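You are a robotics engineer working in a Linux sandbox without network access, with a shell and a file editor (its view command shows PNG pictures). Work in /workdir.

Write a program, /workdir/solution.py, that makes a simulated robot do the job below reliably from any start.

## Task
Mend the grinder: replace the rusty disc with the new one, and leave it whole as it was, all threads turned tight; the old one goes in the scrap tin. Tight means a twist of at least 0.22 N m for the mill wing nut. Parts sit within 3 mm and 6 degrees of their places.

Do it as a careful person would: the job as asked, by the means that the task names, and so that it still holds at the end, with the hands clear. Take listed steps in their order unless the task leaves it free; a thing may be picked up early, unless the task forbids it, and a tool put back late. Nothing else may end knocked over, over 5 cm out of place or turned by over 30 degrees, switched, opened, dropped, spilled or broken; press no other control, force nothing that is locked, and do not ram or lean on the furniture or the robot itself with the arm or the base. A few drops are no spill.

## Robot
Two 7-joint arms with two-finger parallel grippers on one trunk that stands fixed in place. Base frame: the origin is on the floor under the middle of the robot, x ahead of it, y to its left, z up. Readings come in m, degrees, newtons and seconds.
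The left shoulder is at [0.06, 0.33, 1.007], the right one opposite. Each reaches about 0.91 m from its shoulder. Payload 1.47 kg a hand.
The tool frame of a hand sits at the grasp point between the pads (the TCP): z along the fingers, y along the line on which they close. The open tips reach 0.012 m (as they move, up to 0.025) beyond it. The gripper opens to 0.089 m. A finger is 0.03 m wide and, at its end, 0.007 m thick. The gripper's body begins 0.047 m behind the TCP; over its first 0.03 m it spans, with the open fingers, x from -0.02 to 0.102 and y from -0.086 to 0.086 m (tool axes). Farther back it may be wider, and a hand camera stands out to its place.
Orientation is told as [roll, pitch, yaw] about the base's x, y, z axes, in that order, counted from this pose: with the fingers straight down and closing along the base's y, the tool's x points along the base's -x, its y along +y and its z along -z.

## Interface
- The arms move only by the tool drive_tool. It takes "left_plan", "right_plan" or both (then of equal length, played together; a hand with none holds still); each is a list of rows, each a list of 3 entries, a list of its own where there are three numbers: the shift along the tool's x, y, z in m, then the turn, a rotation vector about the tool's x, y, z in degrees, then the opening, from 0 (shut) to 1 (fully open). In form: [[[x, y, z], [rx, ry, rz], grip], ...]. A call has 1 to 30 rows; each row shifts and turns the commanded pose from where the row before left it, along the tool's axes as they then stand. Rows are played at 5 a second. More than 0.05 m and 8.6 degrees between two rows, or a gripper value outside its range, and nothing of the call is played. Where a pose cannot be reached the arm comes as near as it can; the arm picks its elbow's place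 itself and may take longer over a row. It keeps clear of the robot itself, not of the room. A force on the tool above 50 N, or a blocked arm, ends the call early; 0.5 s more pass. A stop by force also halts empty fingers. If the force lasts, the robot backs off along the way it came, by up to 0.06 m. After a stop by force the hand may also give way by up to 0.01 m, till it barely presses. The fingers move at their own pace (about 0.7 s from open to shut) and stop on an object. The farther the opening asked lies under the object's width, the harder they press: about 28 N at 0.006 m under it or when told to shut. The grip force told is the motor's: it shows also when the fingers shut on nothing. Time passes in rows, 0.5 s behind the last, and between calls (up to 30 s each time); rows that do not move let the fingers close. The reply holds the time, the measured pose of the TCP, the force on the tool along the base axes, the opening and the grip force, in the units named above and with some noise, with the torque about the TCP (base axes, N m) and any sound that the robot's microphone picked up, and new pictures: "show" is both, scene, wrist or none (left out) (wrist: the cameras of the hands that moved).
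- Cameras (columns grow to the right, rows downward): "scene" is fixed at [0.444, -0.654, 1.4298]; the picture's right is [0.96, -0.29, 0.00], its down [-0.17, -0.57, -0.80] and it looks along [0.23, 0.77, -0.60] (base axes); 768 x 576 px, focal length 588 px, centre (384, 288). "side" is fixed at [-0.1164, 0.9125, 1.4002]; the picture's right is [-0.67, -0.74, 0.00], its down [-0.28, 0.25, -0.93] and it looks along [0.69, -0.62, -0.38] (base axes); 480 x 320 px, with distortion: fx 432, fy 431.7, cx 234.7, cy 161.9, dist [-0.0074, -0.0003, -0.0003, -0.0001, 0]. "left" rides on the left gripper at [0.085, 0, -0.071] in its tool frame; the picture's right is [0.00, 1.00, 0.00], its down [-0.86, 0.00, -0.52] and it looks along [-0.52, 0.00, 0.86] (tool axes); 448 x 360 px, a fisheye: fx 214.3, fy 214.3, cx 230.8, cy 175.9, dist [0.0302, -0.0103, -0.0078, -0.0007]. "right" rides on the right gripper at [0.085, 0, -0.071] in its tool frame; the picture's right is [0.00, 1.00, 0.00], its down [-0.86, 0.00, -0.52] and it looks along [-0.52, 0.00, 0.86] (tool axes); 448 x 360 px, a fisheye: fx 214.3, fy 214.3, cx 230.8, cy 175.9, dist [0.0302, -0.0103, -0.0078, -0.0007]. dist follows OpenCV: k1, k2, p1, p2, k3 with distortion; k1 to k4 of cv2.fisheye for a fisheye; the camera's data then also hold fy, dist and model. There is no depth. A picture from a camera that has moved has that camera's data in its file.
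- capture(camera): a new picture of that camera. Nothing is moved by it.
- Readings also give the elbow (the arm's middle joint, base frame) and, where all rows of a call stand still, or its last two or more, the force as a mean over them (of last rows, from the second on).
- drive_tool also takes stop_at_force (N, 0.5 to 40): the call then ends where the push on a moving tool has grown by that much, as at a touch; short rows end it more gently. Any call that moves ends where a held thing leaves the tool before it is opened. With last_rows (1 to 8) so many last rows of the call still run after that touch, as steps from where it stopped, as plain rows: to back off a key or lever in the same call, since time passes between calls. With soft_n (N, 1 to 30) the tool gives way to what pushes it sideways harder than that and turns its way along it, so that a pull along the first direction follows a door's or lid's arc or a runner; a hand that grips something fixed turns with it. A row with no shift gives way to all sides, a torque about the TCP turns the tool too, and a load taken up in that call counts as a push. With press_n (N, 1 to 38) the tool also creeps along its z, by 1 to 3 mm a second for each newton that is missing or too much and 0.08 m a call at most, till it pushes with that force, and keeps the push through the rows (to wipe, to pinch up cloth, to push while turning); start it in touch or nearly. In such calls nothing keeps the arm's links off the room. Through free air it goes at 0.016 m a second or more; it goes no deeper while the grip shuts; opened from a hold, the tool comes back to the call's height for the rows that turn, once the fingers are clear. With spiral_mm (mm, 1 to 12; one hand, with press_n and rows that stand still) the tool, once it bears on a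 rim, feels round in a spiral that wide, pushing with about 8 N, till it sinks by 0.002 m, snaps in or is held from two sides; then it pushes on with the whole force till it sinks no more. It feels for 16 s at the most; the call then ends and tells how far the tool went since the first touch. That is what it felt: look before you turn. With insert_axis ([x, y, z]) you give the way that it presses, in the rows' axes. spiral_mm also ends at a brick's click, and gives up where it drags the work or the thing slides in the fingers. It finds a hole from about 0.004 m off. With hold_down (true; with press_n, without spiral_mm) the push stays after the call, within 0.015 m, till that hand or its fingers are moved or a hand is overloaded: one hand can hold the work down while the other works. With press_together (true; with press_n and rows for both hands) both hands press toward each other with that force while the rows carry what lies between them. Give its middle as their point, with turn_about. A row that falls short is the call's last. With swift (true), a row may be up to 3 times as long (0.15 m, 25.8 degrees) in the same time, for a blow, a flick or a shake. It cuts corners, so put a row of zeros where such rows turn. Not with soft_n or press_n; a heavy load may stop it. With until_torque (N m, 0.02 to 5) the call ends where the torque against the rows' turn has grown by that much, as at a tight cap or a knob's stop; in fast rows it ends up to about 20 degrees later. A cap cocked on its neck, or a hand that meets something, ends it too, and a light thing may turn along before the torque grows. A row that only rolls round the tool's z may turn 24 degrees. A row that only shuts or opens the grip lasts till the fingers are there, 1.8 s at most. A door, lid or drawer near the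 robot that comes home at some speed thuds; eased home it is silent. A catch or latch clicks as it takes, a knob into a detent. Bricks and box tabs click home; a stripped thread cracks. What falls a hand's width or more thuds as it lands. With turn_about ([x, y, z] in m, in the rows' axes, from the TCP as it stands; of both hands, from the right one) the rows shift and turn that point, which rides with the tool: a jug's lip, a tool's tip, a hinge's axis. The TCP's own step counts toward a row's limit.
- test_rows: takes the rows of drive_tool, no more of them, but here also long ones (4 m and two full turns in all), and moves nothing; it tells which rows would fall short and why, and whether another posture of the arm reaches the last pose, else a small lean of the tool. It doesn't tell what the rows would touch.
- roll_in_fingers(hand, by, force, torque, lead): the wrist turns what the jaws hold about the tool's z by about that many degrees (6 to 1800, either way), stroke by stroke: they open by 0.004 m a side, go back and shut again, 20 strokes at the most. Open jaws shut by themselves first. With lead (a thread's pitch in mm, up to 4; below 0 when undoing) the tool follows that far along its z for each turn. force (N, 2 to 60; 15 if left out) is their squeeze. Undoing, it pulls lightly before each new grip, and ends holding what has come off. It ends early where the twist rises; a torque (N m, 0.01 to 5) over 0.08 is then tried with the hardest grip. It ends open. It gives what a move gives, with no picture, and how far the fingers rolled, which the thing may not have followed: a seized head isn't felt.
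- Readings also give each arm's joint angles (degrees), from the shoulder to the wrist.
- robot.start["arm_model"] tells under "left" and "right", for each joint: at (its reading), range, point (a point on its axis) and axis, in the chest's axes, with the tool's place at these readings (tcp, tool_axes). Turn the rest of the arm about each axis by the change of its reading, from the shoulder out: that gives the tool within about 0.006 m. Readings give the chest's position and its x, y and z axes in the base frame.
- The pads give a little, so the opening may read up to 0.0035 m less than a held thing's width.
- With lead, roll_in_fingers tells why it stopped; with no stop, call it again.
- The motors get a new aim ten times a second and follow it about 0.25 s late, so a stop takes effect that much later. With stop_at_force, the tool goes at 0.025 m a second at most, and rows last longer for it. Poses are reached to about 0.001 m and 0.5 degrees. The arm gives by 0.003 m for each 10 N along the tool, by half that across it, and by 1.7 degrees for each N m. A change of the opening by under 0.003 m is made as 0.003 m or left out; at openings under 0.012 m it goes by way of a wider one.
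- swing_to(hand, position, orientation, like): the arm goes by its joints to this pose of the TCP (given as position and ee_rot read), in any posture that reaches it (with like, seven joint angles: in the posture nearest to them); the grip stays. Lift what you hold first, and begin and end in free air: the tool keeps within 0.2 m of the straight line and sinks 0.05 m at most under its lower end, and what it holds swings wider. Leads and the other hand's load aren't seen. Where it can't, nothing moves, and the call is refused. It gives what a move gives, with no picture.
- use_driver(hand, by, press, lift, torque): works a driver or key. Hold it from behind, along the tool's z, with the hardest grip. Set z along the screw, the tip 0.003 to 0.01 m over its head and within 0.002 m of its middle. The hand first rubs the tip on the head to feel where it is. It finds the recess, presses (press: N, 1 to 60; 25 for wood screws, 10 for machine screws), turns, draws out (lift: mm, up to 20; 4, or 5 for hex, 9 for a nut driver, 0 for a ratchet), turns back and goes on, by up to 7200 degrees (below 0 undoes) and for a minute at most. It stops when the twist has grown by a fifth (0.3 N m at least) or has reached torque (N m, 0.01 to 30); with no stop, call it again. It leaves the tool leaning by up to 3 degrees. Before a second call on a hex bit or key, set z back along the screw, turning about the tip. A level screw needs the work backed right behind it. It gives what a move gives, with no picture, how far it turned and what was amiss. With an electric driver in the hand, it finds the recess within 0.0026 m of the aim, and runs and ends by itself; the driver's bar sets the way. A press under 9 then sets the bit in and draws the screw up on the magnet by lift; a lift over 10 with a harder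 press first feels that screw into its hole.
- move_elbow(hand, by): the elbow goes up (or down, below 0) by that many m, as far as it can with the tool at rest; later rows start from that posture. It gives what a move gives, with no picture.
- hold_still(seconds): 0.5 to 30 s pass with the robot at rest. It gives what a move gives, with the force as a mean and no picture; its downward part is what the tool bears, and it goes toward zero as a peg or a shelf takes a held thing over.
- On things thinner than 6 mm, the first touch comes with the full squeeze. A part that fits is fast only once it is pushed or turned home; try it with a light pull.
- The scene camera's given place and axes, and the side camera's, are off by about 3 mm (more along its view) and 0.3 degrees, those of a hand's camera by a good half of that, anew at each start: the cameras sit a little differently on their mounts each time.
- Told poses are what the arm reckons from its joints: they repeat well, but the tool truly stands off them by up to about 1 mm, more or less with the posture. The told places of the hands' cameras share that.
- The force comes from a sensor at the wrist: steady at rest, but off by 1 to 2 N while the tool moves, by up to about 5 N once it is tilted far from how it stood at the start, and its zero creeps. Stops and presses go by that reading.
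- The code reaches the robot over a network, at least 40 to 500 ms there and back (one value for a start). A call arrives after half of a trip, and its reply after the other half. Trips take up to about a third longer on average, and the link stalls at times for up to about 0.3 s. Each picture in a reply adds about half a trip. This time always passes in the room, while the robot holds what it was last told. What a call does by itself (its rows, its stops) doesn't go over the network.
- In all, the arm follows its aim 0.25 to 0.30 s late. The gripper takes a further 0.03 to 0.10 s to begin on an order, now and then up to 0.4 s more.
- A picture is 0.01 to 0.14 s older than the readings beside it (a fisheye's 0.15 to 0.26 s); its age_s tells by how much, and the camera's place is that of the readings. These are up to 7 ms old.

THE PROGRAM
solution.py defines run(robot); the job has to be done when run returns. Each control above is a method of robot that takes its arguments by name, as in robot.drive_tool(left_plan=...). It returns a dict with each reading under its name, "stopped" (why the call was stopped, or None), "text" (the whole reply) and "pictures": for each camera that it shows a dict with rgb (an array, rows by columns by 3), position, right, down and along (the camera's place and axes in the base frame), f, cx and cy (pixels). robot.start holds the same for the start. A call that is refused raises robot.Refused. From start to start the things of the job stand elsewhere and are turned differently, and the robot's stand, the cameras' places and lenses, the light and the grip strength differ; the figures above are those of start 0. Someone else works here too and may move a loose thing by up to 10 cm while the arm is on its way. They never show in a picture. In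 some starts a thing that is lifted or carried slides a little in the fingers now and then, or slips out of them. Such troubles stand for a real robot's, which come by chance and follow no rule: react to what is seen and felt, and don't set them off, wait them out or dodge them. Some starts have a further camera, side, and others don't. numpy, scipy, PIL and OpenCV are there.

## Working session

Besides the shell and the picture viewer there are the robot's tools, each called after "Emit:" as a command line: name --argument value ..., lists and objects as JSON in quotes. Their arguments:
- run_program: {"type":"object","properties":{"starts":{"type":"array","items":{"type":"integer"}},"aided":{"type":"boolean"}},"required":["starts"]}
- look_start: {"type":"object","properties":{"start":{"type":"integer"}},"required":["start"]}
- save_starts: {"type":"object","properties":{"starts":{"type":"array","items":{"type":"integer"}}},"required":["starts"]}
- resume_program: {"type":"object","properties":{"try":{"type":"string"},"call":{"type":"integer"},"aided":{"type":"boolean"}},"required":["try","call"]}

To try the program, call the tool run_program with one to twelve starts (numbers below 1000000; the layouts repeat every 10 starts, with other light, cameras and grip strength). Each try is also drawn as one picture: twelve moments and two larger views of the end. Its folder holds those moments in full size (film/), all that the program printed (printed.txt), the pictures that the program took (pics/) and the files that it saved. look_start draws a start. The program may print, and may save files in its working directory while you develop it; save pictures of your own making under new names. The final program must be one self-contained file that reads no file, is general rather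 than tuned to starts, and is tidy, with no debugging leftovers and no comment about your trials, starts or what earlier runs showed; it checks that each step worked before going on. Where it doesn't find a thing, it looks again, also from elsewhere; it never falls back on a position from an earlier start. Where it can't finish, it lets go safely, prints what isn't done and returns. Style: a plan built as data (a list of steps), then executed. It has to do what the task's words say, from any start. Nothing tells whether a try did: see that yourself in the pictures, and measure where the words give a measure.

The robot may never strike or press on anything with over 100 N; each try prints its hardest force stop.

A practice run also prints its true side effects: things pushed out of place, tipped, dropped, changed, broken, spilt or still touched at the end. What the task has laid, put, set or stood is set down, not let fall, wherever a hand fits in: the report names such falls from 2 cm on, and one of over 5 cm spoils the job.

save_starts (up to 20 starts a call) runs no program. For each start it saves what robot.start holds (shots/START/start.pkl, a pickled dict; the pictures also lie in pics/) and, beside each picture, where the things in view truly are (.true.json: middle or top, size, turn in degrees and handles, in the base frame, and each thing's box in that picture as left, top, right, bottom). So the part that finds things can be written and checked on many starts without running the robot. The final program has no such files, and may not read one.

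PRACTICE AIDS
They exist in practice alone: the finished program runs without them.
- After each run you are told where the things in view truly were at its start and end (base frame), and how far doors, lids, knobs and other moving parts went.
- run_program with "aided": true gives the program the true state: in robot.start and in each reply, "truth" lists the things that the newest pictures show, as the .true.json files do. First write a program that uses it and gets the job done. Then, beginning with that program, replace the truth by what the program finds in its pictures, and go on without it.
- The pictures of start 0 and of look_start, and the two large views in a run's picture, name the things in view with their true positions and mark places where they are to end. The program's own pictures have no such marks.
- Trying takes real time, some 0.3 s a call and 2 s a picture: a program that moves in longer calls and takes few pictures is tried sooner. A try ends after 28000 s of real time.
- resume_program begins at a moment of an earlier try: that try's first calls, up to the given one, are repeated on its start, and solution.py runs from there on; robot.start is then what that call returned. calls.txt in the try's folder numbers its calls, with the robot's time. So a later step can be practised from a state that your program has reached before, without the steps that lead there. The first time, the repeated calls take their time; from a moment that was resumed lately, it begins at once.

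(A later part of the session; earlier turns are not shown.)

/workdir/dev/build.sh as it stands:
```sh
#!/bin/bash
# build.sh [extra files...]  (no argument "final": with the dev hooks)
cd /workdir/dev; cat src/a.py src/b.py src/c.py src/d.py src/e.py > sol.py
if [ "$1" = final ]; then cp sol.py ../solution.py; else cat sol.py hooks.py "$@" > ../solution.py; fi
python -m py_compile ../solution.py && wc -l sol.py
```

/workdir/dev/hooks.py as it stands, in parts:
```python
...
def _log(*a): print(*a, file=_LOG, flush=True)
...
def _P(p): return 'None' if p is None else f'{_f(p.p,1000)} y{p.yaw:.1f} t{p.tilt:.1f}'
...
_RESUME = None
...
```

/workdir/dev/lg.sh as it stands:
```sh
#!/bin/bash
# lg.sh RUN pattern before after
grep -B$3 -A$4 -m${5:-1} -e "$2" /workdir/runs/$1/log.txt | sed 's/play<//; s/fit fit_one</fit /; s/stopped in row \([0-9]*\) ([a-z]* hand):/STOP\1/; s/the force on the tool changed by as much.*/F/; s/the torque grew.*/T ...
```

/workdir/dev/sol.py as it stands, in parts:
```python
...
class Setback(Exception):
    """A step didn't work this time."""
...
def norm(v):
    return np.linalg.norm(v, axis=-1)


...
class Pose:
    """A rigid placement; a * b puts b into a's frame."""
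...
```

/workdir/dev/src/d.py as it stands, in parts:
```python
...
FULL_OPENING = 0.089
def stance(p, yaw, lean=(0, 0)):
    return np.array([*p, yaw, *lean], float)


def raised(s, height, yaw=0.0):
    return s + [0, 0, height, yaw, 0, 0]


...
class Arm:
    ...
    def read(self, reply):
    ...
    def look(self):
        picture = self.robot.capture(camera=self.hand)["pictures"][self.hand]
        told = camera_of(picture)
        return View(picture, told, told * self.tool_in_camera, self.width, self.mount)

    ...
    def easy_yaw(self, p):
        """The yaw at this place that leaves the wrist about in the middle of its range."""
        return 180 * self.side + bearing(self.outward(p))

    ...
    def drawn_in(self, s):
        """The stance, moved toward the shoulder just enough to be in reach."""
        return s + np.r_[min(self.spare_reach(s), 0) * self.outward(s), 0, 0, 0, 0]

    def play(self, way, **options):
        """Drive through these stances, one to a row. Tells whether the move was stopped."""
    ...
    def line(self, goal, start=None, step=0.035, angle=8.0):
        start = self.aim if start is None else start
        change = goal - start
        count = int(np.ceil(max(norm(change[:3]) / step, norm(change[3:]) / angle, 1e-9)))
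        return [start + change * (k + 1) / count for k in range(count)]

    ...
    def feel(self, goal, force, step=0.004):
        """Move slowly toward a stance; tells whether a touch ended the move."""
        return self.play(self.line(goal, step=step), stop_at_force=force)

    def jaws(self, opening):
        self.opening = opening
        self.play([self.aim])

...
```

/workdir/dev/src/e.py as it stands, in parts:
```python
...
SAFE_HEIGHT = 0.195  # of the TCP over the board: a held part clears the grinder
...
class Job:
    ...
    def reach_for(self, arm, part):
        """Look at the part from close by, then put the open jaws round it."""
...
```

```bash
cd /workdir/dev && cat > x_drop.py <<'EOF'

# ---- drop test: open the fingers during the first carry of each part
_dropped = set(); _rng = None
_travel = Job.travel
def _travel2(s, arm, goal):
    global _rng
    if _rng is None: _rng = np.random.default_rng(int(abs(s.left.tool_in_camera.p[0] * 1e9 + s.left.aim[:3].sum() * 1e7)) % 2**31)
    part = arm.load
    if not part or part.name in _dropped or part.name not in _DROP: return _travel(s, arm, goal)
    _dropped.add(part.name); real = arm.robot; k = int(_rng.integers(0, 6)); w = min(1, (arm.width + .012) / FULL_OPENING)
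    class _R:
        def drive_tool(_, **kw):
            rows = kw[arm.hand + '_plan']
            for r in rows[k:k + 3]: r[2] = w
            return real.drive_tool(**kw)
    arm.robot = _R()
    try: _travel(s, arm, goal)
    except Setback: pass
    finally: arm.robot = real
    if arm.load: arm.load, part.lost = None, True
    real.hold_still(seconds=1); real.capture(camera='scene'); T = _S['truth']
    key = part.name.replace('first ', '').replace('second ', '')
    _log('DROP', part.name, 'row', k, 'grinder', _P(s.grinder), [(t['centre'], t['yaw'], t.get('tilt')) for t in T if key in t['name']])
    _AFTER(s, arm, part, T, key)
Job.travel = _travel2
_DROP = ['first wing nut', 'second wing nut', 'yoke', 'thrust cup', 'rusty disc']
_known = []
def _AFTER(s, arm, part, T, key):
    c = [np.array(t['centre']) for t in T if key in t['name'] and (t['centre'][2] < .86 or t.get('tilt') or 'nut' not in key) and all(norm(t['centre'] - q) > .004 for q in _known)]
    p = c[0] if c else part.pose.p
    if c: _known.append(p)
    arm.opening = .04; over = np.r_[p[:2], s.level + SAFE_HEIGHT]
    if p[2] > .6:
        for d in (0, 110, -110):
            _travel(s, arm, arm.drawn_in(stance(over, arm.easy_yaw(over) + d))); arm.look()
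    if c and p[2] < .77:
        part.pose, part.lost = Pose((*p[:2], s.level)), False; part.spot = None
        raise _Skip()
    raise Setback('dropped')
class _Skip(Exception): pass
def _skipping(f):
    def _g(job, *a):
        try: f(job, *a)
        except _Skip: pass
    return _g
PLAN = [(w, _skipping(f), *a) for w, f, *a in PLAN[:9]]
ATTEMPTS = 2
EOF
./build.sh x_drop.py
```

```text
1299 sol.py
```

Emit:
run_program --starts '[70,71,72,73,74,75,76,77,78,79]' --aided true

```text
start 70: the program ran to its end; ended at 250 s after 134 calls; force stops 2, the hardest at 56 N; side effects: mill nut0 is still touched; picture: runs/014_start70/film.png
truly, at the start (base frame, m): spare corn grinder middle [0.694, 0.257, 0.801], turned -51.0 degrees; fixed grinding ring middle [0.708, 0.268, 0.804], turned -51.0 degrees; new disc middle [0.628, 0.059, 0.74], turned 76.0 degrees; brass thrust cup middle [0.708, 0.268, 0.838], turned -51.0 degrees; red mill yoke middle [0.708, 0.268, 0.865], turned -51.0 degrees; mill wing nut middle [0.667, 0.319, 0.867], turned -51.0 degrees; mill wing nut middle [0.749, 0.216, 0.867], turned -51.0 degrees; rusty disc middle [0.708, 0.268, 0.819], turned -51.0 degrees; scrap tin top [0.72, -0.203, 0.734], turned -92.0 degrees
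truly, at the end (base frame, m): spare corn grinder middle [0.659, 0.389, 0.801], turned 103.0 degrees; fixed grinding ring middle [0.642, 0.385, 0.804], turned 103.0 degrees; new disc middle [0.628, 0.059, 0.74], turned 76.0 degrees; brass thrust cup middle [0.642, 0.385, 0.838], turned 103.0 degrees; red mill yoke middle [0.642, 0.385, 0.865], turned 103.0 degrees; mill wing nut middle [0.379, 0.38, 1.043], turned 168.0 degrees; mill wing nut middle [0.627, 0.449, 0.867], turned 103.0 degrees; rusty disc middle [0.642, 0.385, 0.819], turned 103.0 degrees; scrap tin top [0.72, -0.203, 0.734], turned -92.0 degrees
take off the first wing nut: dropped
take off the first wing nut: the left arm met something on its way
Not done: take off the first wing nut; take off the second wing nut; take off the yoke; take off the thrust cup; take off the rusty disc

start 71: the program ran to its end; ended at 578 s after 300 calls; force stops 0; side effects: none; picture: runs/014_start71/film.png
truly, at the start (base frame, m): spare corn grinder middle [0.711, 0.262, 0.801], turned -85.0 degrees; fixed grinding ring middle [0.728, 0.264, 0.804], turned -85.0 degrees; new disc middle [0.671, 0.034, 0.74], turned -174.0 degrees; brass thrust cup middle [0.728, 0.264, 0.838], turned -85.0 degrees; red mill yoke middle [0.728, 0.264, 0.865], turned -85.0 degrees; mill wing nut middle [0.722, 0.329, 0.867], turned -85.0 degrees; mill wing nut middle [0.734, 0.198, 0.867], turned -85.0 degrees; rusty disc middle [0.728, 0.264, 0.819], turned -85.0 degrees; scrap tin top [0.682, -0.128, 0.734], turned 149.0 degrees
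truly, at the end (base frame, m): spare corn grinder middle [0.682, 0.293, 0.801], turned -20.0 degrees; fixed grinding ring middle [0.687, 0.309, 0.804], turned -21.0 degrees; new disc middle [0.671, 0.034, 0.74], turned -174.0 degrees; brass thrust cup middle [0.688, 0.309, 0.838], turned -21.0 degrees; red mill yoke middle [0.686, 0.308, 0.863], turned 3.0 degrees; mill wing nut middle [0.679, 0.534, 0.741], turned 49.0 degrees; mill wing nut middle [0.754, 0.311, 0.865], turned 158.0 degrees; rusty disc middle [0.689, 0.309, 0.819], turned -20.0 degrees; scrap tin top [0.682, -0.128, 0.734], turned 149.0 degrees
take off the first wing nut: dropped
take off the second wing nut: the left arm fell short of its aim
take off the yoke: the yoke doesn't come free
take off the yoke: dropped
Not done: take off the yoke; take off the thrust cup; take off the rusty disc

start 72: the program ran to its end; ended at 438 s after 225 calls; force stops 0; side effects: mill thrust is still touched; picture: runs/014_start72/film.png
truly, at the start (base frame, m): spare corn grinder middle [0.702, 0.37, 0.801], turned -134.0 degrees; fixed grinding ring middle [0.715, 0.358, 0.804], turned -134.0 degrees; new disc middle [0.747, 0.114, 0.74], turned 61.0 degrees; brass thrust cup middle [0.715, 0.358, 0.838], turned -134.0 degrees; red mill yoke middle [0.715, 0.358, 0.865], turned -134.0 degrees; mill wing nut middle [0.76, 0.406, 0.867], turned -134.0 degrees; mill wing nut middle [0.669, 0.31, 0.867], turned -134.0 degrees; rusty disc middle [0.715, 0.358, 0.819], turned -134.0 degrees; scrap tin top [0.765, -0.104, 0.734], turned -89.0 degrees
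truly, at the end (base frame, m): spare corn grinder middle [0.687, 0.37, 0.801], turned -134.0 degrees; fixed grinding ring middle [0.7, 0.358, 0.804], turned -134.0 degrees; new disc middle [0.747, 0.114, 0.74], turned 61.0 degrees; brass thrust cup middle [0.38, 0.378, 1.039], turned -85.0 degrees; red mill yoke middle [0.69, 0.491, 0.747], turned -58.0 degrees; mill wing nut middle [0.767, 0.564, 0.738], turned 170.0 degrees; mill wing nut middle [0.593, 0.359, 0.741], turned -171.0 degrees; rusty disc middle [0.7, 0.358, 0.819], turned -134.0 degrees; scrap tin top [0.765, -0.104, 0.734], turned -89.0 degrees
take off the thrust cup: dropped
take off the thrust cup: the thrust cup didn't meet the board
Not done: take off the thrust cup; take off the rusty disc

start 73: the program ran to its end; ended at 353 s after 160 calls; force stops 0; side effects: none; picture: runs/014_start73/film.png
truly, at the start (base frame, m): spare corn grinder middle [0.723, 0.168, 0.801], turned -64.0 degrees; fixed grinding ring middle [0.738, 0.176, 0.804], turned -64.0 degrees; new disc middle [0.578, -0.026, 0.74], turned 106.0 degrees; brass thrust cup middle [0.738, 0.176, 0.838], turned -64.0 degrees; red mill yoke middle [0.738, 0.176, 0.865], turned -64.0 degrees; mill wing nut middle [0.709, 0.235, 0.867], turned -64.0 degrees; mill wing nut middle [0.768, 0.117, 0.867], turned -64.0 degrees; rusty disc middle [0.738, 0.176, 0.819], turned -64.0 degrees; scrap tin top [0.703, -0.248, 0.734], turned -92.0 degrees
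truly, at the end (base frame, m): spare corn grinder middle [0.678, 0.182, 0.801], turned -64.0 degrees; fixed grinding ring middle [0.694, 0.189, 0.804], turned -64.0 degrees; new disc middle [0.578, -0.026, 0.74], turned 106.0 degrees; brass thrust cup middle [0.694, 0.189, 0.838], turned -64.0 degrees; red mill yoke middle [0.693, 0.189, 0.865], turned -64.0 degrees; mill wing nut middle [0.686, 0.302, 0.738], turned -100.0 degrees; mill wing nut middle [0.723, 0.13, 0.875], turned 94.0 degrees; rusty disc middle [0.694, 0.189, 0.819], turned -64.0 degrees; scrap tin top [0.703, -0.248, 0.734], turned -92.0 degrees
take off the second wing nut: dropped
take off the second wing nut: there is no room for the hand round the second wing nut
Not done: take off the second wing nut; take off the yoke; take off the thrust cup; take off the rusty disc

start 74: the program ran to its end; ended at 500 s after 262 calls; force stops 0; side effects: mill worn was dropped, not set down; picture: runs/014_start74/film.png
truly, at the start (base frame, m): spare corn grinder middle [0.701, 0.199, 0.801], turned -114.0 degrees; fixed grinding ring middle [0.718, 0.192, 0.804], turned -114.0 degrees; new disc middle [0.619, -0.052, 0.74], turned -179.0 degrees; brass thrust cup middle [0.718, 0.192, 0.838], turned -114.0 degrees; red mill yoke middle [0.718, 0.192, 0.865], turned -114.0 degrees; mill wing nut middle [0.744, 0.253, 0.867], turned -114.0 degrees; mill wing nut middle [0.691, 0.132, 0.867], turned -114.0 degrees; rusty disc middle [0.718, 0.192, 0.819], turned -114.0 degrees; scrap tin top [0.741, -0.302, 0.734], turned -90.0 degrees
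truly, at the end (base frame, m): spare corn grinder middle [0.702, 0.199, 0.801], turned -114.0 degrees; fixed grinding ring middle [0.718, 0.192, 0.804], turned -114.0 degrees; new disc middle [0.619, -0.052, 0.74], turned -179.0 degrees; brass thrust cup middle [0.669, 0.392, 0.738], turned -36.0 degrees; red mill yoke middle [0.665, 0.298, 0.741], turned 154.0 degrees; mill wing nut middle [0.669, 0.337, 0.741], turned 7.0 degrees; mill wing nut middle [0.669, 0.461, 0.741], turned 132.0 degrees; rusty disc middle [0.558, 0.123, 0.735], turned -113.0 degrees; scrap tin top [0.741, -0.302, 0.734], turned -90.0 degrees; mill board middle [0.719, 0.043, 0.725], turned -90.0 degrees
take off the second wing nut: dropped
take off the thrust cup: dropped
The grinder is mended and the rusty disc lies in the scrap tin.

start 75: the program ran to its end; ended at 382 s after 185 calls; force stops 0; side effects: none; picture: runs/014_start75/film.png
truly, at the start (base frame, m): spare corn grinder middle [0.726, 0.387, 0.801], turned -76.0 degrees; fixed grinding ring middle [0.743, 0.392, 0.804], turned -76.0 degrees; new disc middle [0.584, 0.177, 0.74], turned -142.0 degrees; brass thrust cup middle [0.743, 0.392, 0.838], turned -76.0 degrees; red mill yoke middle [0.743, 0.392, 0.865], turned -76.0 degrees; mill wing nut middle [0.727, 0.456, 0.867], turned -76.0 degrees; mill wing nut middle [0.759, 0.328, 0.867], turned -76.0 degrees; rusty disc middle [0.743, 0.392, 0.819], turned -76.0 degrees; scrap tin top [0.712, 0.009, 0.734], turned -94.0 degrees; scrap tin middle [0.712, 0.009, 0.741], turned -94.0 degrees
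truly, at the end (base frame, m): spare corn grinder middle [0.772, 0.258, 0.801], turned 72.0 degrees; fixed grinding ring middle [0.755, 0.264, 0.804], turned 72.0 degrees; new disc middle [0.584, 0.177, 0.74], turned -142.0 degrees; brass thrust cup middle [0.754, 0.264, 0.838], turned 72.0 degrees; red mill yoke middle [0.755, 0.264, 0.865], turned 72.0 degrees; mill wing nut middle [0.702, 0.537, 0.741], turned -103.0 degrees; mill wing nut middle [0.775, 0.326, 0.875], turned 51.0 degrees; rusty disc middle [0.755, 0.264, 0.819], turned 72.0 degrees; scrap tin top [0.712, 0.009, 0.734], turned -94.0 degrees
take off the second wing nut: dropped
take off the second wing nut: the fingers missed the second wing nut
Not done: take off the second wing nut; take off the yoke; take off the thrust cup; take off the rusty disc

start 76: the program ran to its end; ended at 209 s after 111 calls; force stops 0; side effects: none; picture: runs/014_start76/film.png
truly, at the start (base frame, m): spare corn grinder middle [0.704, 0.237, 0.801], turned -111.0 degrees; fixed grinding ring middle [0.72, 0.231, 0.804], turned -111.0 degrees; new disc middle [0.744, 0.036, 0.74], turned 157.0 degrees; brass thrust cup middle [0.72, 0.231, 0.838], turned -111.0 degrees; red mill yoke middle [0.72, 0.231, 0.865], turned -111.0 degrees; mill wing nut middle [0.744, 0.293, 0.867], turned -111.0 degrees; mill wing nut middle [0.696, 0.17, 0.867], turned -111.0 degrees; rusty disc middle [0.72, 0.231, 0.819], turned -111.0 degrees; scrap tin top [0.723, -0.183, 0.734], turned -89.0 degrees
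truly, at the end (base frame, m): spare corn grinder middle [0.717, 0.237, 0.801], turned -122.0 degrees; fixed grinding ring middle [0.731, 0.227, 0.804], turned -122.0 degrees; new disc middle [0.744, 0.036, 0.74], turned 157.0 degrees; brass thrust cup middle [0.732, 0.228, 0.838], turned -122.0 degrees; red mill yoke middle [0.732, 0.227, 0.865], turned -122.0 degrees; mill wing nut middle [0.766, 0.284, 0.875], turned -146.0 degrees; mill wing nut middle [0.697, 0.171, 0.867], turned -122.0 degrees; rusty disc middle [0.731, 0.227, 0.819], turned -122.0 degrees; scrap tin top [0.723, -0.183, 0.734], turned -89.0 degrees
take off the first wing nut: dropped
take off the first wing nut: the fingers missed the first wing nut
Not done: take off the first wing nut; take off the second wing nut; take off the yoke; take off the thrust cup; take off the rusty disc

start 77: the program ran to its end; ended at 503 s after 255 calls; force stops 0; side effects: none; picture: runs/014_start77/film.png
truly, at the start (base frame, m): spare corn grinder middle [0.728, 0.316, 0.801], turned -113.0 degrees; fixed grinding ring middle [0.744, 0.31, 0.804], turned -113.0 degrees; new disc middle [0.612, -0.011, 0.74], turned 27.0 degrees; brass thrust cup middle [0.744, 0.31, 0.838], turned -113.0 degrees; red mill yoke middle [0.744, 0.31, 0.865], turned -113.0 degrees; mill wing nut middle [0.77, 0.37, 0.867], turned -113.0 degrees; mill wing nut middle [0.717, 0.249, 0.867], turned -113.0 degrees; rusty disc middle [0.744, 0.31, 0.819], turned -113.0 degrees; scrap tin top [0.767, -0.143, 0.734], turned -85.0 degrees
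truly, at the end (base frame, m): spare corn grinder middle [0.705, 0.314, 0.801], turned -114.0 degrees; fixed grinding ring middle [0.721, 0.307, 0.804], turned -114.0 degrees; new disc middle [0.612, -0.011, 0.74], turned 27.0 degrees; brass thrust cup middle [0.72, 0.306, 0.838], turned -111.0 degrees; red mill yoke middle [0.67, 0.516, 0.747], turned -163.0 degrees; mill wing nut middle [0.693, 0.46, 0.741], turned -120.0 degrees; mill wing nut middle [0.668, 0.301, 0.743], turned 95.0 degrees; rusty disc middle [0.721, 0.307, 0.819], turned -114.0 degrees; scrap tin top [0.767, -0.143, 0.734], turned -85.0 degrees
take off the yoke: dropped
take off the thrust cup: dropped
take off the thrust cup: the thrust cup doesn't keep its place
Not done: take off the thrust cup; take off the rusty disc

start 78: the program ran to its end; ended at 221 s after 114 calls; force stops 2, the hardest at 82 N; side effects: mill nut0 is still touched; picture: runs/014_start78/film.png
truly, at the start (base frame, m): spare corn grinder middle [0.707, 0.141, 0.801], turned -95.0 degrees; fixed grinding ring middle [0.725, 0.139, 0.804], turned -95.0 degrees; new disc middle [0.715, -0.042, 0.74], turned 176.0 degrees; brass thrust cup middle [0.725, 0.139, 0.838], turned -95.0 degrees; red mill yoke middle [0.725, 0.139, 0.865], turned -95.0 degrees; mill wing nut middle [0.731, 0.205, 0.867], turned -95.0 degrees; mill wing nut middle [0.719, 0.073, 0.867], turned -95.0 degrees; rusty disc middle [0.725, 0.139, 0.819], turned -95.0 degrees; scrap tin top [0.734, -0.172, 0.734], turned -92.0 degrees
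truly, at the end (base frame, m): spare corn grinder middle [0.765, 0.258, 0.801], turned 58.0 degrees; fixed grinding ring middle [0.75, 0.267, 0.804], turned 44.0 degrees; new disc middle [0.715, -0.042, 0.74], turned 176.0 degrees; brass thrust cup middle [0.75, 0.268, 0.838], turned 44.0 degrees; red mill yoke middle [0.75, 0.267, 0.865], turned 58.0 degrees; mill wing nut middle [0.38, 0.379, 1.041], turned 158.0 degrees; mill wing nut middle [0.785, 0.323, 0.867], turned 58.0 degrees; rusty disc middle [0.75, 0.267, 0.819], turned 44.0 degrees; scrap tin top [0.734, -0.171, 0.734], turned -92.0 degrees
take off the first wing nut: dropped
take off the first wing nut: the left arm met something on its way
Not done: take off the first wing nut; take off the second wing nut; take off the yoke; take off the thrust cup; take off the rusty disc

start 79: the program ran to its end; ended at 195 s after 107 calls; force stops 0; side effects: none; picture: runs/014_start79/film.png
truly, at the start (base frame, m): spare corn grinder middle [0.727, 0.278, 0.801], turned -68.0 degrees; fixed grinding ring middle [0.744, 0.285, 0.804], turned -68.0 degrees; new disc middle [0.576, 0.098, 0.74], turned 75.0 degrees; brass thrust cup middle [0.744, 0.285, 0.838], turned -68.0 degrees; red mill yoke middle [0.744, 0.285, 0.865], turned -68.0 degrees; mill wing nut middle [0.719, 0.346, 0.867], turned -68.0 degrees; mill wing nut middle [0.768, 0.223, 0.867], turned -68.0 degrees; rusty disc middle [0.744, 0.285, 0.819], turned -68.0 degrees; scrap tin top [0.711, -0.015, 0.734], turned -7.0 degrees
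truly, at the end (base frame, m): spare corn grinder middle [0.702, 0.281, 0.801], turned -68.0 degrees; fixed grinding ring middle [0.718, 0.287, 0.804], turned -68.0 degrees; new disc middle [0.576, 0.098, 0.74], turned 75.0 degrees; brass thrust cup middle [0.718, 0.287, 0.838], turned -68.0 degrees; red mill yoke middle [0.718, 0.287, 0.865], turned -68.0 degrees; mill wing nut middle [0.693, 0.348, 0.875], turned 24.0 degrees; mill wing nut middle [0.743, 0.226, 0.867], turned -68.0 degrees; rusty disc middle [0.718, 0.287, 0.819], turned -68.0 degrees; scrap tin top [0.711, -0.015, 0.734], turned -7.0 degrees
take off the first wing nut: dropped
take off the first wing nut: the first wing nut doesn't come free
Not done: take off the first wing nut; take off the second wing nut; take off the yoke; take off the thrust cup; take off the rusty disc
```

```bash
cd /workdir/dev && for s in 70 71 72 73 74 75 76 77 78 79; do grep -h DROP ../runs/014_start$s/log.txt | sed "s/^DROP/$s/; s/grinder//; s/ t0.0//"; done; ./lg.sh 014_start78 '!!!' 0 26 1 170
```

```text
70 first wing nut row 2  [700.3 268.6 730.9] y-51.3 [([0.657, 0.32, 0.875], 74.0, 0), ([0.74, 0.218, 0.867], -51.0, 0)]
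71 first wing nut row 0  [728.7 263.6 730.6] y-85.1 [([0.722, 0.33, 0.875], 78.0, 0), ([0.734, 0.198, 0.867], -85.0, 0)]
71 second wing nut row 1  [689.3 309.0 730.6] y-20.5 [([0.679, 0.534, 0.741], 49.0, 0), ([0.75, 0.287, 0.875], 134.0, 0)]
71 yoke row 2  [689.5 308.7 730.6] y-20.1 [([0.686, 0.308, 0.863], 3.0, 0)]
72 first wing nut row 5  [699.6 358.2 730.4] y-133.5 [([0.769, 0.563, 0.738], 170.0, 90), ([0.655, 0.31, 0.867], -133.0, 0)]
72 second wing nut row 2  [699.8 359.0 730.4] y-133.4 [([0.767, 0.564, 0.738], 170.0, 90), ([0.593, 0.359, 0.741], -171.0, 0)]
72 yoke row 5  [699.6 358.9 730.4] y-133.7 [([0.69, 0.491, 0.747], -58.0, 0)]
72 thrust cup row 5  [699.5 358.7 730.4] y-133.6 [([0.7, 0.357, 0.838], -74.0, 0)]
73 first wing nut row 2  [692.9 189.8 730.3] y-63.8 [([0.686, 0.302, 0.738], -100.0, 90), ([0.723, 0.13, 0.867], -64.0, 0)]
73 second wing nut row 1  [693.2 189.8 730.3] y-63.8 [([0.686, 0.302, 0.738], -100.0, 90), ([0.723, 0.13, 0.875], 94.0, 0)]
74 first wing nut row 3  [717.7 191.6 730.9] y-113.3 [([0.664, 0.328, 0.741], 39.0, 0), ([0.691, 0.132, 0.867], -114.0, 0)]
74 second wing nut row 4  [718.2 192.6 730.9] y-113.6 [([0.664, 0.328, 0.741], 39.0, 0), ([0.691, 0.132, 0.875], 164.0, 0)]
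74 yoke row 5  [718.4 192.2 730.9] y-113.5 [([0.665, 0.298, 0.741], 154.0, 97)]
74 thrust cup row 0  [718.2 191.8 730.9] y-113.6 [([0.718, 0.192, 0.838], -110.0, 0)]
74 rusty disc row 4  [718.3 191.5 730.9] y-113.6 [([0.558, 0.123, 0.735], -113.0, 157)]
75 first wing nut row 2  [734.2 391.7 730.4] y-76.2 [([0.702, 0.537, 0.741], -103.0, 0), ([0.751, 0.328, 0.867], -76.0, 0)]
75 second wing nut row 1  [734.7 392.0 730.4] y-75.9 [([0.702, 0.537, 0.741], -103.0, 0), ([0.75, 0.327, 0.875], -96.0, 0)]
76 first wing nut row 1  [721.3 232.0 731.1] y-110.9 [([0.745, 0.293, 0.875], -134.0, 0), ([0.697, 0.17, 0.867], -111.0, 0)]
77 first wing nut row 4  [722.2 306.1 731.6] y-113.2 [([0.693, 0.46, 0.741], -120.0, 0), ([0.695, 0.247, 0.867], -113.0, 0)]
77 second wing nut row 1  [721.8 306.1 731.6] y-113.1 [([0.693, 0.46, 0.741], -120.0, 0), ([0.668, 0.301, 0.743], 95.0, 26)]
77 yoke row 1  [722.0 306.5 731.6] y-113.6 [([0.721, 0.307, 0.865], -114.0, 0)]
77 thrust cup row 0  [721.6 306.0 731.6] y-113.5 [([0.72, 0.306, 0.838], -111.0, 0)]
78 first wing nut row 2  [709.1 144.7 730.5] y-95.3 [([0.715, 0.21, 0.875], 35.0, 0), ([0.704, 0.079, 0.867], -95.0, 0)]
79 first wing nut row 4  [717.3 286.6 730.2] y-68.5 [([0.693, 0.348, 0.875], 24.0, 0), ([0.743, 0.226, 0.867], -68.0, 0)]
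!!! Setback dropped
--- recover
89 171s l go<let_go n2 [714.9 210.4 957.5] y60 e[-0.4 -0.2 -0.0][0.1 0.1 -0.1] F[0.1 0.4 -0.2] T0.01 w40.1 
90 174s l go<travel n10 [715.0 211.2 924.7] y170 e[-0.2 0.8 -0.8][-0.1 0.0 0.1] F[0.4 0.1 0.1] T0.01 w40.1 
91 LOOK 10 search<find_part<recover
    fit sight_loose<sight_part N [703.1 209.3 730.5] y81.2 t0.0 share 0.55 moved [-0.0 -1.2 0.0] ERR [-11.9 -0.7 -133.5] y46.2 t0
    fit sight_grinder<sight_part B [709.1 145.3 730.5] y-94.9 t0.0 share 0.86 moved [0.0 0.5 0.0] ERR [-0.9 0.3 1.0] y0.1 t0
    fit sight_mounted<sight_part N [714.8 211.0 863.7] y34.3 t0.0 share 0.90 moved [0.0 0.0 0.2] ERR [-0.2 1.0 -0.3] y-0.7 t0
=== take off the first wing nut (t=174, call 91)
92 178s l go<travel n9 [714.5 211.1 922.6] y214 e[-0.3 0.1 -0.1][0.1 0.1 -0.0] F[0.3 0.2 0.4] T0.01 w34.8 
93 LOOK 11 reach_for<unscrew<run
    fit sight_grinder<sight_part B [709.1 145.4 730.5] y-95.1 t0.0 share 0.87 moved [0.0 0.1 0.0] ERR [-0.9 0.4 1.0] y-0.1 t0
    fit sight_mounted<sight_part N [715.0 211.2 864.4] y34.5 t0.0 share 0.85 moved [-0.0 0.0 -0.1] ERR [0.0 1.2 0.4] y-0.5 t0
94 179s l go<reach_for n2 [714.7 211.2 916.1] y214 e[-0.3 0.1 -0.3][-0.1 0.1 -0.0] F[0.1 0.5 -0.1] T0.02 w34.8 
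95 181s l feel<reach_for n7 [714.9 211.1 891.1] y214 e[-0.1 -0.0 -0.3][-0.1 0.1 -0.0] F[0.0 0.4 0.2] T0.01 w34.8 
96 182s l jaws<stroke n1 [714.9 211.0 891.0] y214 e[-0.1 -0.1 -0.4][-0.1 0.1 -0.0] F[-0.1 0.5 0.3] T0.01 w49.9 
97 185s l go<stroke n10 [714.9 210.9 891.4] y35 e[-0.1 -0.2 0.0][0.1 -0.1 0.1] F[0.0 -0.1 0.2] T0.00 w49.9 
98 187s l jaws<stroke n1 [715.0 210.6 891.5] y35 e[0.0 -0.4 0.1][0.1 -0.0 0.0] F[0.6 -0.9 0.0] T0.00 w16.8 
99 189s l stroke<unscrew n8 [715.8 210.1 891.6] y214 e[0.8 -1.0 -0.4][-1.0 0.1 -0.1] F[1.9 -0.3 -0.2] T-0.55 w16.8 
100 190s l feel<unscrew n5 [715.3 210.5 891.8] y214 e[0.3 -0.6 -4.2][-0.5 0.1 -0.0] F[1.4 -0.2 0.1] T0.01 w16.1 STOP4 F
101 192s l jaws<stroke n1 [714.5 211.3 891.7] y214 e[-0.8 0.8 -0.1][0.5 -0.1 -0.1] F[0.1 0.2 -0.1] T0.01 w49.9 
102 195s l go<stroke n11 [714.8 211.6 892.1] y34 e[-0.4 0.5 0.1][0.4 -0.0 -0.1] F[0.3 0.2 0.0] T0.00 w49.9 
103 197s l jaws<stroke n1 [715.3 211.0 891.9] y34 e[0.3 -0.3 -0.1][0.2 -0.0 -0.1] F[1.4 -1.4 0.4] T0.00 w16.1 
104 199s l stroke<unscrew n8 [715.5 211.2 892.8] y214 e[0.3 0.1 0.2][0.2 -0.1 -0.1] F[3.6 -0.8 0.0] T0.02 w16.1 
105 201s l feel<unscrew n5 [715.3 211.1 894.1] y214 e[0.1 0.0 -2.5][0.2 -0.2 -0.0] F[0.6 -0.5 0.1] T0.01 w16.1 STOP5 F
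106 202s l jaws<stroke n1 [715.2 211.3 893.8] y214 e[-0.1 0.2 -0.3][0.0 0.0 0.0] F[0.0 0.3 0.2] T0.01 w49.9 
107 205s l go<stroke n10 [715.4 211.4 892.4] y34 e[-0.2 0.4 -0.2][0.2 -0.2 0.1] F[0.3 0.2 -0.3] T0.02 w49.9 
```

```bash
cd /workdir/dev && f() { sed 's/stopped in row \([0-9]*\) ([a-z]* hand):/STOP\1/; s/play<//; s/fit fit_one</fit /; s/the force on the tool changed.*/F/' | cut -c1-${1:-135}; }; grep -A9 '^107 ' ../runs/014_start78/log.txt | f 170; for s in 70 71 74 75 76 79; do echo "-- $s"; awk '/--- recover/{r=1} r' ../runs/014_start$s/log.txt | grep -E 'stroke<unscrew|feel<unscrew|feel<lift|!!!' | head -5 | f; done; grep -h -E 'stroke<unscrew' ../runs/013_start51/log.txt | head -13 | f
```

```text
107 205s l go<stroke n10 [715.4 211.4 892.4] y34 e[-0.2 0.4 -0.2][0.2 -0.2 0.1] F[0.3 0.2 -0.3] T0.02 w49.9 
108 206s l jaws<stroke n1 [715.4 211.4 892.4] y34 e[-0.1 0.2 -0.1][0.1 -0.1 0.1] F[-0.1 -0.3 -0.2] T0.01 w16.1 
109 209s l stroke<unscrew n8 [715.5 211.5 893.5] y214 e[-0.1 0.5 0.3][0.2 0.1 -0.1] F[0.1 -0.4 -0.3] T0.01 w16.1 
110 210s l feel<unscrew n5 [715.2 211.4 897.5] y214 e[-0.4 0.4 0.3][0.0 0.1 -0.1] F[0.4 0.5 -0.7] T0.00 w16.1 
111 212s l feel<lift n3 [715.1 211.4 906.7] y214 e[-0.5 0.4 0.5][-0.0 0.1 -0.0] F[0.3 -0.3 -0.1] T0.01 w16.1 
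112 216s l go<travel n15 [729.1 322.2 839.6] y179 e[10.0 6.8 57.1][-0.1 3.4 -0.7] F[-0.4 1.1 0.9] T0.00 w16.1 STOP15 the force on the tool passed its limit at 78 N (the r
!!! Setback the left arm met something on its way
113 217s l go<travel n5 [732.6 325.7 833.2] y179 e[3.5 0.3 50.7][-0.4 3.0 -0.6] F[-3.0 1.4 4.2] T-0.06 w16.1 STOP3 the force on the tool passed its limit at 82 N (the rea
114 221s l go<travel n16 [379.5 378.5 1058.8] y179 e[-0.5 -1.5 -1.2][0.0 0.2 0.1] F[0.4 0.5 0.0] T0.01 w16.1 
mount [-0.47 -2.47 -0.71  0.1  -0.13  0.04] real 538 sim 220.9
-- 70
109 199s l stroke<unscrew n8 [659.7 322.2 891.2] y254 e[1.7 1.8 -1.0][-0.6 0.4 0.2] F[5.3 3.6 -0.3] T-0.47 w16.4 
110 200s l feel<unscrew n5 [659.1 321.4 893.7] y255 e[1.1 1.0 -2.5][0.3 0.4 0.4] F[1.1 1.7 -0.1] T-0.02 w16.0 STOP4 F
114 208s l stroke<unscrew n9 [656.5 324.9 892.2] y254 e[-2.0 4.1 -0.6][0.2 -0.5 0.2] F[-2.0 4.6 0.0] T-0.03 w16.0 
115 210s l feel<unscrew n5 [656.5 324.7 893.8] y254 e[-2.0 3.9 -3.0][0.3 -0.5 0.4] F[0.2 0.4 -0.3] T-0.02 w16.0 STOP5 F
119 218s l stroke<unscrew n9 [657.3 319.6 893.1] y254 e[-1.0 -1.6 -0.4][-0.3 -0.3 -0.4] F[-4.0 -1.2 0.1] T-0.01 w16.0 
-- 71
90 166s l stroke<unscrew n8 [725.2 324.7 894.5] y258 e[2.4 -4.5 2.5][-0.0 0.2 -0.4] F[1.6 -4.6 0.4] T-0.01 w16.0 
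91 168s l feel<unscrew n5 [725.4 325.1 895.1] y258 e[2.6 -4.1 -0.9][0.1 0.3 -0.3] F[0.2 -0.2 0.2] T-0.01 w16.0 STOP3 F
95 176s l stroke<unscrew n9 [723.2 323.0 891.4] y258 e[0.2 -5.8 -1.2][0.0 0.2 -0.6] F[4.0 -6.9 0.3] T-0.02 w16.0 
96 178s l feel<unscrew n5 [723.2 323.7 892.8] y259 e[0.2 -5.1 -3.8][0.2 0.1 -0.4] F[1.3 -0.9 0.0] T0.00 w16.0 STOP4 F
100 186s l stroke<unscrew n9 [723.7 323.9 893.4] y258 e[0.3 -4.4 0.1][-0.2 0.0 -0.3] F[-0.6 -4.1 0.3] T-0.01 w16.0 
-- 74
194 382s l feel<lift n4 [691.9 131.6 904.7] y163 e[0.5 0.4 -0.2][-0.1 -0.3 0.2] F[0.6 -0.1 -0.6] T0.00 w16.7 
207 405s l feel<lift n8 [717.7 192.4 903.4] y247 e[-0.7 0.2 -0.5][0.1 -0.0 -0.1] F[0.2 0.2 -2.2] T0.00 w23.9 
!!! _Skip 
222 432s l feel<lift n3 [717.9 191.6 869.5] y172 e[-0.3 -0.2 0.6][0.1 -0.0 -0.2] F[0.3 0.3 -1.1] T0.00 w25.6 
!!! Setback dropped
-- 75
176 363s l stroke<unscrew n8 [749.5 325.1 891.7] y263 e[-0.6 -2.4 -0.5][-1.3 -0.0 -0.1] F[-2.8 -1.3 0.1] T-0.60 w16.8 
177 365s l feel<unscrew n5 [749.5 325.1 891.7] y263 e[-0.6 -2.4 -4.5][-1.4 0.0 0.0] F[-2.2 -1.9 -0.1] T-0.46 w16.3 STOP4 F
181 373s l stroke<unscrew n8 [750.5 329.0 892.6] y207 e[0.7 1.6 -0.2][-55.8 -0.2 -0.1] F[-0.1 -0.3 -0.1] T0.00 w0.0 STOP6 the held thin
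182 375s l feel<unscrew n5 [750.0 329.2 896.3] y207 e[-0.5 0.2 -0.3][-0.1 0.1 0.0] F[0.1 -0.1 0.0] T-0.01 w0.0 
!!! Setback the fingers missed the second wing nut
-- 76
107 201s l stroke<unscrew n8 [745.2 294.0 892.2] y190 e[-0.2 -0.1 -0.7][-36.2 -0.2 -0.1] F[0.3 -0.1 0.3] T0.00 w0.0 STOP7 the held thin
108 203s l feel<unscrew n5 [744.9 294.1 895.9] y190 e[-0.3 0.1 -0.3][-0.1 0.1 0.0] F[0.1 0.3 0.5] T0.00 w0.0 
!!! Setback the fingers missed the first wing nut
-- 79
103 189s l feel<lift n4 [691.8 348.5 890.6] y24 e[-0.4 0.1 -13.6][-0.1 0.0 -0.1] F[1.0 -0.4 -1.3] T0.00 w16.6 STOP4 F
!!! Setback the first wing nut doesn't come free
18 34s l stroke<unscrew n8 [722.2 329.4 885.1] y275 e[0.0 -0.0 -0.2][0.1 0.1 0.1] F[0.2 -0.4 0.1] T-0.04 w16.0 
22 43s l stroke<unscrew n8 [722.2 329.5 885.5] y275 e[-0.0 0.1 -0.5][0.1 0.1 0.0] F[-0.2 -0.3 -0.4] T-0.01 w16.0 
26 52s l stroke<unscrew n9 [722.3 329.1 886.1] y275 e[0.1 -0.2 -0.5][0.1 0.1 -0.1] F[0.0 -0.5 -3.3] T0.01 w16.0 
30 61s l stroke<unscrew n9 [722.3 329.3 887.6] y275 e[0.1 0.0 0.4][-0.1 0.2 -0.2] F[-0.7 0.2 2.3] T-0.01 w16.0 
34 68s l stroke<unscrew n9 [722.2 329.5 887.5] y275 e[0.1 0.2 -0.3][0.1 0.2 -0.1] F[0.2 0.1 0.4] T-0.04 w16.0 
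38 77s l stroke<unscrew n9 [721.8 329.4 887.8] y275 e[-0.3 0.1 -0.7][-0.2 0.2 -0.1] F[0.4 -0.2 -1.6] T0.01 w16.0 
42 86s l stroke<unscrew n9 [721.6 329.6 888.7] y275 e[-0.6 0.3 -0.4][-0.0 0.2 0.0] F[0.2 0.2 -2.0] T0.02 w16.0 
46 95s l stroke<unscrew n8 [721.9 328.9 890.3] y275 e[-0.3 -0.4 0.6][0.1 0.0 -0.3] F[-3.3 -1.4 2.3] T-0.04 w16.0 
50 104s l stroke<unscrew n8 [721.9 329.2 890.0] y275 e[0.0 0.0 -0.3][0.0 0.1 -0.1] F[-0.4 -0.1 -0.2] T0.00 w16.0 
54 112s l stroke<unscrew n9 [721.8 329.1 890.8] y275 e[-0.0 -0.1 -0.2][-0.0 0.0 -0.2] F[-1.6 -0.4 0.3] T-0.01 w16.0 
58 120s l stroke<unscrew n9 [721.8 329.7 891.6] y275 e[0.1 0.6 0.0][-0.2 0.1 -0.1] F[-0.8 0.1 0.0] T-0.01 w16.0 
63 129s l stroke<unscrew n9 [721.4 330.2 892.2] y275 e[-0.2 1.1 -0.0][0.2 -0.0 0.2] F[0.9 2.5 0.0] T-0.04 w16.0 
68 139s l stroke<unscrew n9 [721.2 330.7 893.1] y275 e[-0.5 1.3 0.3][0.5 -0.1 0.2] F[-0.2 3.1 0.2] T0.00 w16.0 
```

```bash
cd /workdir/dev && cat > res.py <<'EOF'
import sys,pickle
run,call=sys.argv[1:3];raw=open(f'/workdir/runs/{run}/state_{call}.pkl','rb').read();s=pickle.loads(raw)
for kv in sys.argv[3:]: exec(kv)
open('/workdir/dev/x_res.py','w').write(f"\n_RESUME = _pk.loads({pickle.dumps(s)!r})\n_FULL = PLAN; PLAN = PLAN[_RESUME['step']:]\n");print(s['step'],s['ok'])
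EOF
ls ../runs/014_start78/*.pkl; python res.py 014_start78 88; cat > x_e1.py <<'EOF'

def _tr(job):
    job.left.robot.capture(camera='scene'); _log('   TRUTH', [(t['name'][5:9], t['centre'], t['yaw'], t.get('tilt')) for t in _S['truth'] if 'nut' in t['name'] or 'yoke' in t['name']][:3])
def _exp(job):
    arm, nut = job.left, job.parts['first wing nut']
    g = job.reach_for(arm, nut); _tr(job); arm.jaws(0); s = arm.aim.copy(); _tr(job)
    _log('ccw small steps')
    for k in range(4):
        arm.play(arm.line(raised(arm.aim, 0, 4)) * 2); 
        if abs(arm.twist) > .25: break
    _tr(job); arm.play(arm.line(s) * 2); _tr(job)
    _log('pull')
    for k in range(4):
        arm.play([raised(arm.aim, .0007)] * 3)
    _tr(job)
    _log('ccw while pulling')
    for k in range(8):
        arm.play(arm.line(raised(arm.aim, 0, 4)) * 2); 
        if abs(arm.twist) > .25: break
    _tr(job)
    arm.play(arm.line(s) * 2)
    _log('cw then ccw')
    arm.play(arm.line(raised(s, -.0003, -90), angle=22), until_torque=.14); _tr(job)
    arm.play(arm.line(raised(s, .0004, 90), angle=10), until_torque=.14); _tr(job)
    arm.feel(raised(arm.aim, .004), 2, step=.001); _tr(job)
PLAN = [('exp', _exp)]; ATTEMPTS = 1; Job.give_up = lambda s: None
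EOF
./build.sh x_res.py x_e1.py
```

```text
../runs/014_start78/state_112.pkl
../runs/014_start78/state_12.pkl
../runs/014_start78/state_21.pkl
../runs/014_start78/state_3.pkl
../runs/014_start78/state_88.pkl
../runs/014_start78/views.pkl
4 False
1299 sol.py
```

Emit:
resume_program --try "014_start78" --call 88 --aided true

```text
start 78: the program ran to its end; ended at 208 s after 32 calls; force stops 0; side effects: mill nut0 is still touched; picture: runs/015_start78/film.png
truly, at the start (base frame, m): spare corn grinder middle [0.707, 0.141, 0.801], turned -95.0 degrees; fixed grinding ring middle [0.725, 0.139, 0.804], turned -95.0 degrees; new disc middle [0.715, -0.042, 0.74], turned 176.0 degrees; brass thrust cup middle [0.725, 0.139, 0.838], turned -95.0 degrees; red mill yoke middle [0.725, 0.139, 0.865], turned -95.0 degrees; mill wing nut middle [0.731, 0.205, 0.867], turned -95.0 degrees; mill wing nut middle [0.719, 0.073, 0.867], turned -95.0 degrees; rusty disc middle [0.725, 0.139, 0.819], turned -95.0 degrees; scrap tin top [0.734, -0.172, 0.734], turned -92.0 degrees
truly, at the end (base frame, m): spare corn grinder middle [0.692, 0.146, 0.801], turned -95.0 degrees; fixed grinding ring middle [0.71, 0.145, 0.804], turned -95.0 degrees; new disc middle [0.715, -0.042, 0.74], turned 176.0 degrees; brass thrust cup middle [0.71, 0.145, 0.838], turned -95.0 degrees; red mill yoke middle [0.71, 0.145, 0.865], turned -95.0 degrees; mill wing nut middle [0.715, 0.21, 0.877], turned 46.0 degrees; mill wing nut middle [0.704, 0.079, 0.867], turned -95.0 degrees; rusty disc middle [0.71, 0.145, 0.819], turned -95.0 degrees; scrap tin top [0.734, -0.171, 0.734], turned -92.0 degrees; mill board middle [0.723, 0.174, 0.725], turned -92.0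 degrees; corn mill leaflet middle [1.042, 0.094, 0.853], turned -95.0 degrees; scrap tin middle [0.734, -0.171, 0.741], turned -92.0 degrees
exp: row 5 steps farther than a row can; nothing moved
Not done: exp
```

```bash
cd /workdir/dev && cat > f.sh <<'EOF'
#!/bin/bash
sed 's/stopped in row \([0-9]*\) ([a-z]* hand):/STOP\1/; s/play<//; s/fit fit_one</fit /; s/the force on the tool changed.*/F/; s/the torque grew.*/T/; s/the commanded pose.*//' | cut -c1-${1:-135}
EOF
chmod +x f.sh; tail -42 ../runs/015_start78/log.txt | ./f.sh 170
```

```text
--- recover
1 171s l go<let_go n2 [714.4 210.7 958.0] y60 e[-0.9 0.1 0.5][0.1 0.1 -0.1] F[0.0 0.5 -0.1] T0.01 w40.1 
2 174s l go<travel n10 [715.0 210.5 924.9] y170 e[-0.2 0.1 -0.6][-0.1 0.0 0.1] F[0.3 0.4 0.2] T0.01 w40.1 
3 LOOK 0 search<find_part<recover
    fit sight_loose<sight_part N [702.4 202.2 730.5] y77.0 t0.0 share 0.26 moved [-0.8 -2.3 0.0] ERR [-12.6 -7.8 -133.5] y42.0 t0
    fit sight_loose<sight_part N [627.7 241.7 730.5] y-151.2 t0.0 share 0.47 moved [-2.9 -1.8 0.0] ERR [-87.3 31.7 -133.5] y-6.2 t0
    fit sight_grinder<sight_part B [709.2 145.4 730.5] y-94.9 t0.0 share 0.86 moved [0.1 -0.9 0.0] ERR [-0.8 0.4 1.0] y0.1 t0
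    fit sight_mounted<sight_part N [714.8 211.1 864.0] y34.7 t0.0 share 0.90 moved [-0.0 0.0 0.5] ERR [-0.2 1.1 -0.0] y-0.3 t0
4 177s l go<travel n9 [715.1 211.0 922.6] y215 e[0.3 -0.1 -0.4][-0.1 0.1 0.1] F[0.3 0.3 -0.1] T0.00 w34.8 
5 LOOK 1 reach_for<run<run
    fit sight_grinder<sight_part B [709.1 145.4 730.5] y-95.0 t0.0 share 0.86 moved [-0.1 -0.0 0.0] ERR [-0.9 0.4 1.0] y-0.0 t0
    fit sight_mounted<sight_part N [714.9 211.1 864.1] y34.4 t0.0 share 0.81 moved [0.0 -0.0 -0.4] ERR [-0.1 1.1 0.1] y-0.6 t0
6 179s l go<reach_for n2 [715.0 211.3 916.2] y215 e[0.1 0.2 0.1][0.2 0.1 0.1] F[0.0 0.3 -0.2] T0.02 w34.8 
7 181s l feel<reach_for n7 [715.1 210.7 890.3] y215 e[0.2 -0.4 -0.8][0.2 0.0 0.0] F[0.1 0.4 0.2] T0.01 w34.8 
   TRUTH [('ill ', [0.709, 0.145, 0.865], -95.0, 0), ('wing', [0.715, 0.21, 0.875], 35.0, 0), ('wing', [0.704, 0.079, 0.867], -95.0, 0)]
9 183s l jaws<run n1 [715.4 210.6 890.8] y215 e[0.5 -0.5 -0.3][0.2 0.1 -0.0] F[0.9 -0.5 0.2] T0.02 w16.8 
   TRUTH [('ill ', [0.709, 0.145, 0.865], -95.0, 0), ('wing', [0.715, 0.21, 0.875], 35.0, 0), ('wing', [0.704, 0.079, 0.867], -95.0, 0)]
ccw small steps
11 185s l run<run n2 [715.3 210.6 890.8] y218 e[0.4 -0.5 -0.3][-0.4 0.1 -0.1] F[0.6 -0.5 0.4] T-0.11 w16.8 
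12 186s l run<run n2 [715.4 210.6 890.8] y222 e[0.5 -0.5 -0.3][-0.3 0.1 -0.1] F[0.0 -0.1 0.5] T-0.04 w16.8 
13 187s l run<run n2 [715.4 210.6 890.8] y226 e[0.5 -0.5 -0.3][-0.1 0.1 -0.1] F[0.2 0.4 -0.3] T-0.04 w16.8 
14 188s l run<run n2 [715.4 210.7 890.8] y230 e[0.5 -0.4 -0.3][-0.1 0.1 -0.1] F[0.1 0.2 0.2] T-0.01 w16.3 
   TRUTH [('ill ', [0.709, 0.145, 0.865], -95.0, 0), ('wing', [0.715, 0.21, 0.875], 36.0, 0), ('wing', [0.704, 0.079, 0.867], -95.0, 0)]
16 190s l run<run n4 [715.3 210.6 890.7] y214 e[0.4 -0.5 -0.4][-0.1 0.1 -0.2] F[0.1 0.3 0.1] T0.05 w16.1 
   TRUTH [('ill ', [0.709, 0.145, 0.865], -95.0, 0), ('wing', [0.715, 0.21, 0.875], 16.0, 0), ('wing', [0.704, 0.079, 0.867], -95.0, 0)]
pull
18 193s l run<run n3 [715.3 210.6 890.8] y214 e[0.4 -0.5 -1.0][-0.0 0.0 -0.2] F[0.2 0.4 -0.3] T0.05 w16.1 
19 194s l run<run n3 [715.3 210.6 890.8] y214 e[0.4 -0.5 -1.7][-0.0 0.0 -0.2] F[0.3 0.0 -2.8] T0.05 w16.1 
20 196s l run<run n3 [715.3 210.6 890.8] y214 e[0.4 -0.5 -2.4][-0.0 0.0 -0.2] F[0.5 0.2 -5.4] T0.05 w16.1 
21 197s l run<run n3 [715.0 210.6 890.9] y214 e[0.1 -0.5 -3.0][-0.0 0.0 -0.2] F[0.2 0.0 -8.2] T0.05 w16.1 
   TRUTH [('ill ', [0.709, 0.145, 0.865], -95.0, 0), ('wing', [0.715, 0.21, 0.875], 15.0, 0), ('wing', [0.704, 0.079, 0.867], -95.0, 0)]
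ccw while pulling
23 198s l run<run n2 [715.1 210.5 891.1] y218 e[0.2 -0.6 -2.8][-0.2 -0.1 -0.2] F[-0.2 0.1 -8.3] T0.00 w16.1 
24 200s l run<run n2 [715.1 210.6 891.0] y222 e[0.2 -0.5 -2.9][-0.1 -0.1 -0.2] F[-1.3 0.6 -6.9] T-0.01 w16.1 
25 201s l run<run n2 [715.1 210.6 891.0] y227 e[0.2 -0.5 -2.9][0.1 -0.1 -0.3] F[-1.0 0.0 -6.3] T-0.03 w16.1 
26 202s l run<run n2 [715.1 210.6 891.0] y230 e[0.2 -0.5 -2.9][0.1 -0.2 -0.2] F[0.0 -0.3 -7.6] T-0.01 w16.1 
27 203s l run<run n2 [715.8 211.0 898.4] y234 e[0.9 -0.1 4.5][-0.1 0.2 -0.2] F[-1.3 0.1 2.8] T0.01 w16.1 
28 205s l run<run n2 [715.3 211.4 893.6] y238 e[0.4 0.3 -0.3][-0.1 -0.0 -0.2] F[0.3 -0.3 -0.2] T0.01 w16.1 
29 206s l run<run n2 [715.3 211.4 893.4] y242 e[0.4 0.3 -0.5][-0.0 -0.0 -0.2] F[0.3 0.0 -0.3] T0.01 w16.1 
30 207s l run<run n2 [714.7 210.2 893.3] y246 e[-0.2 -0.9 -0.6][-0.1 0.0 -0.2] F[-0.1 0.4 -0.1] T0.02 w16.1 
   TRUTH [('ill ', [0.71, 0.145, 0.865], -95.0, 0), ('wing', [0.715, 0.21, 0.877], 46.0, 0), ('wing', [0.704, 0.079, 0.867], -95.0, 0)]
mount [-0.47 -2.47 -0.71  0.1  -0.13  0.04] real 126 sim 207.2
```

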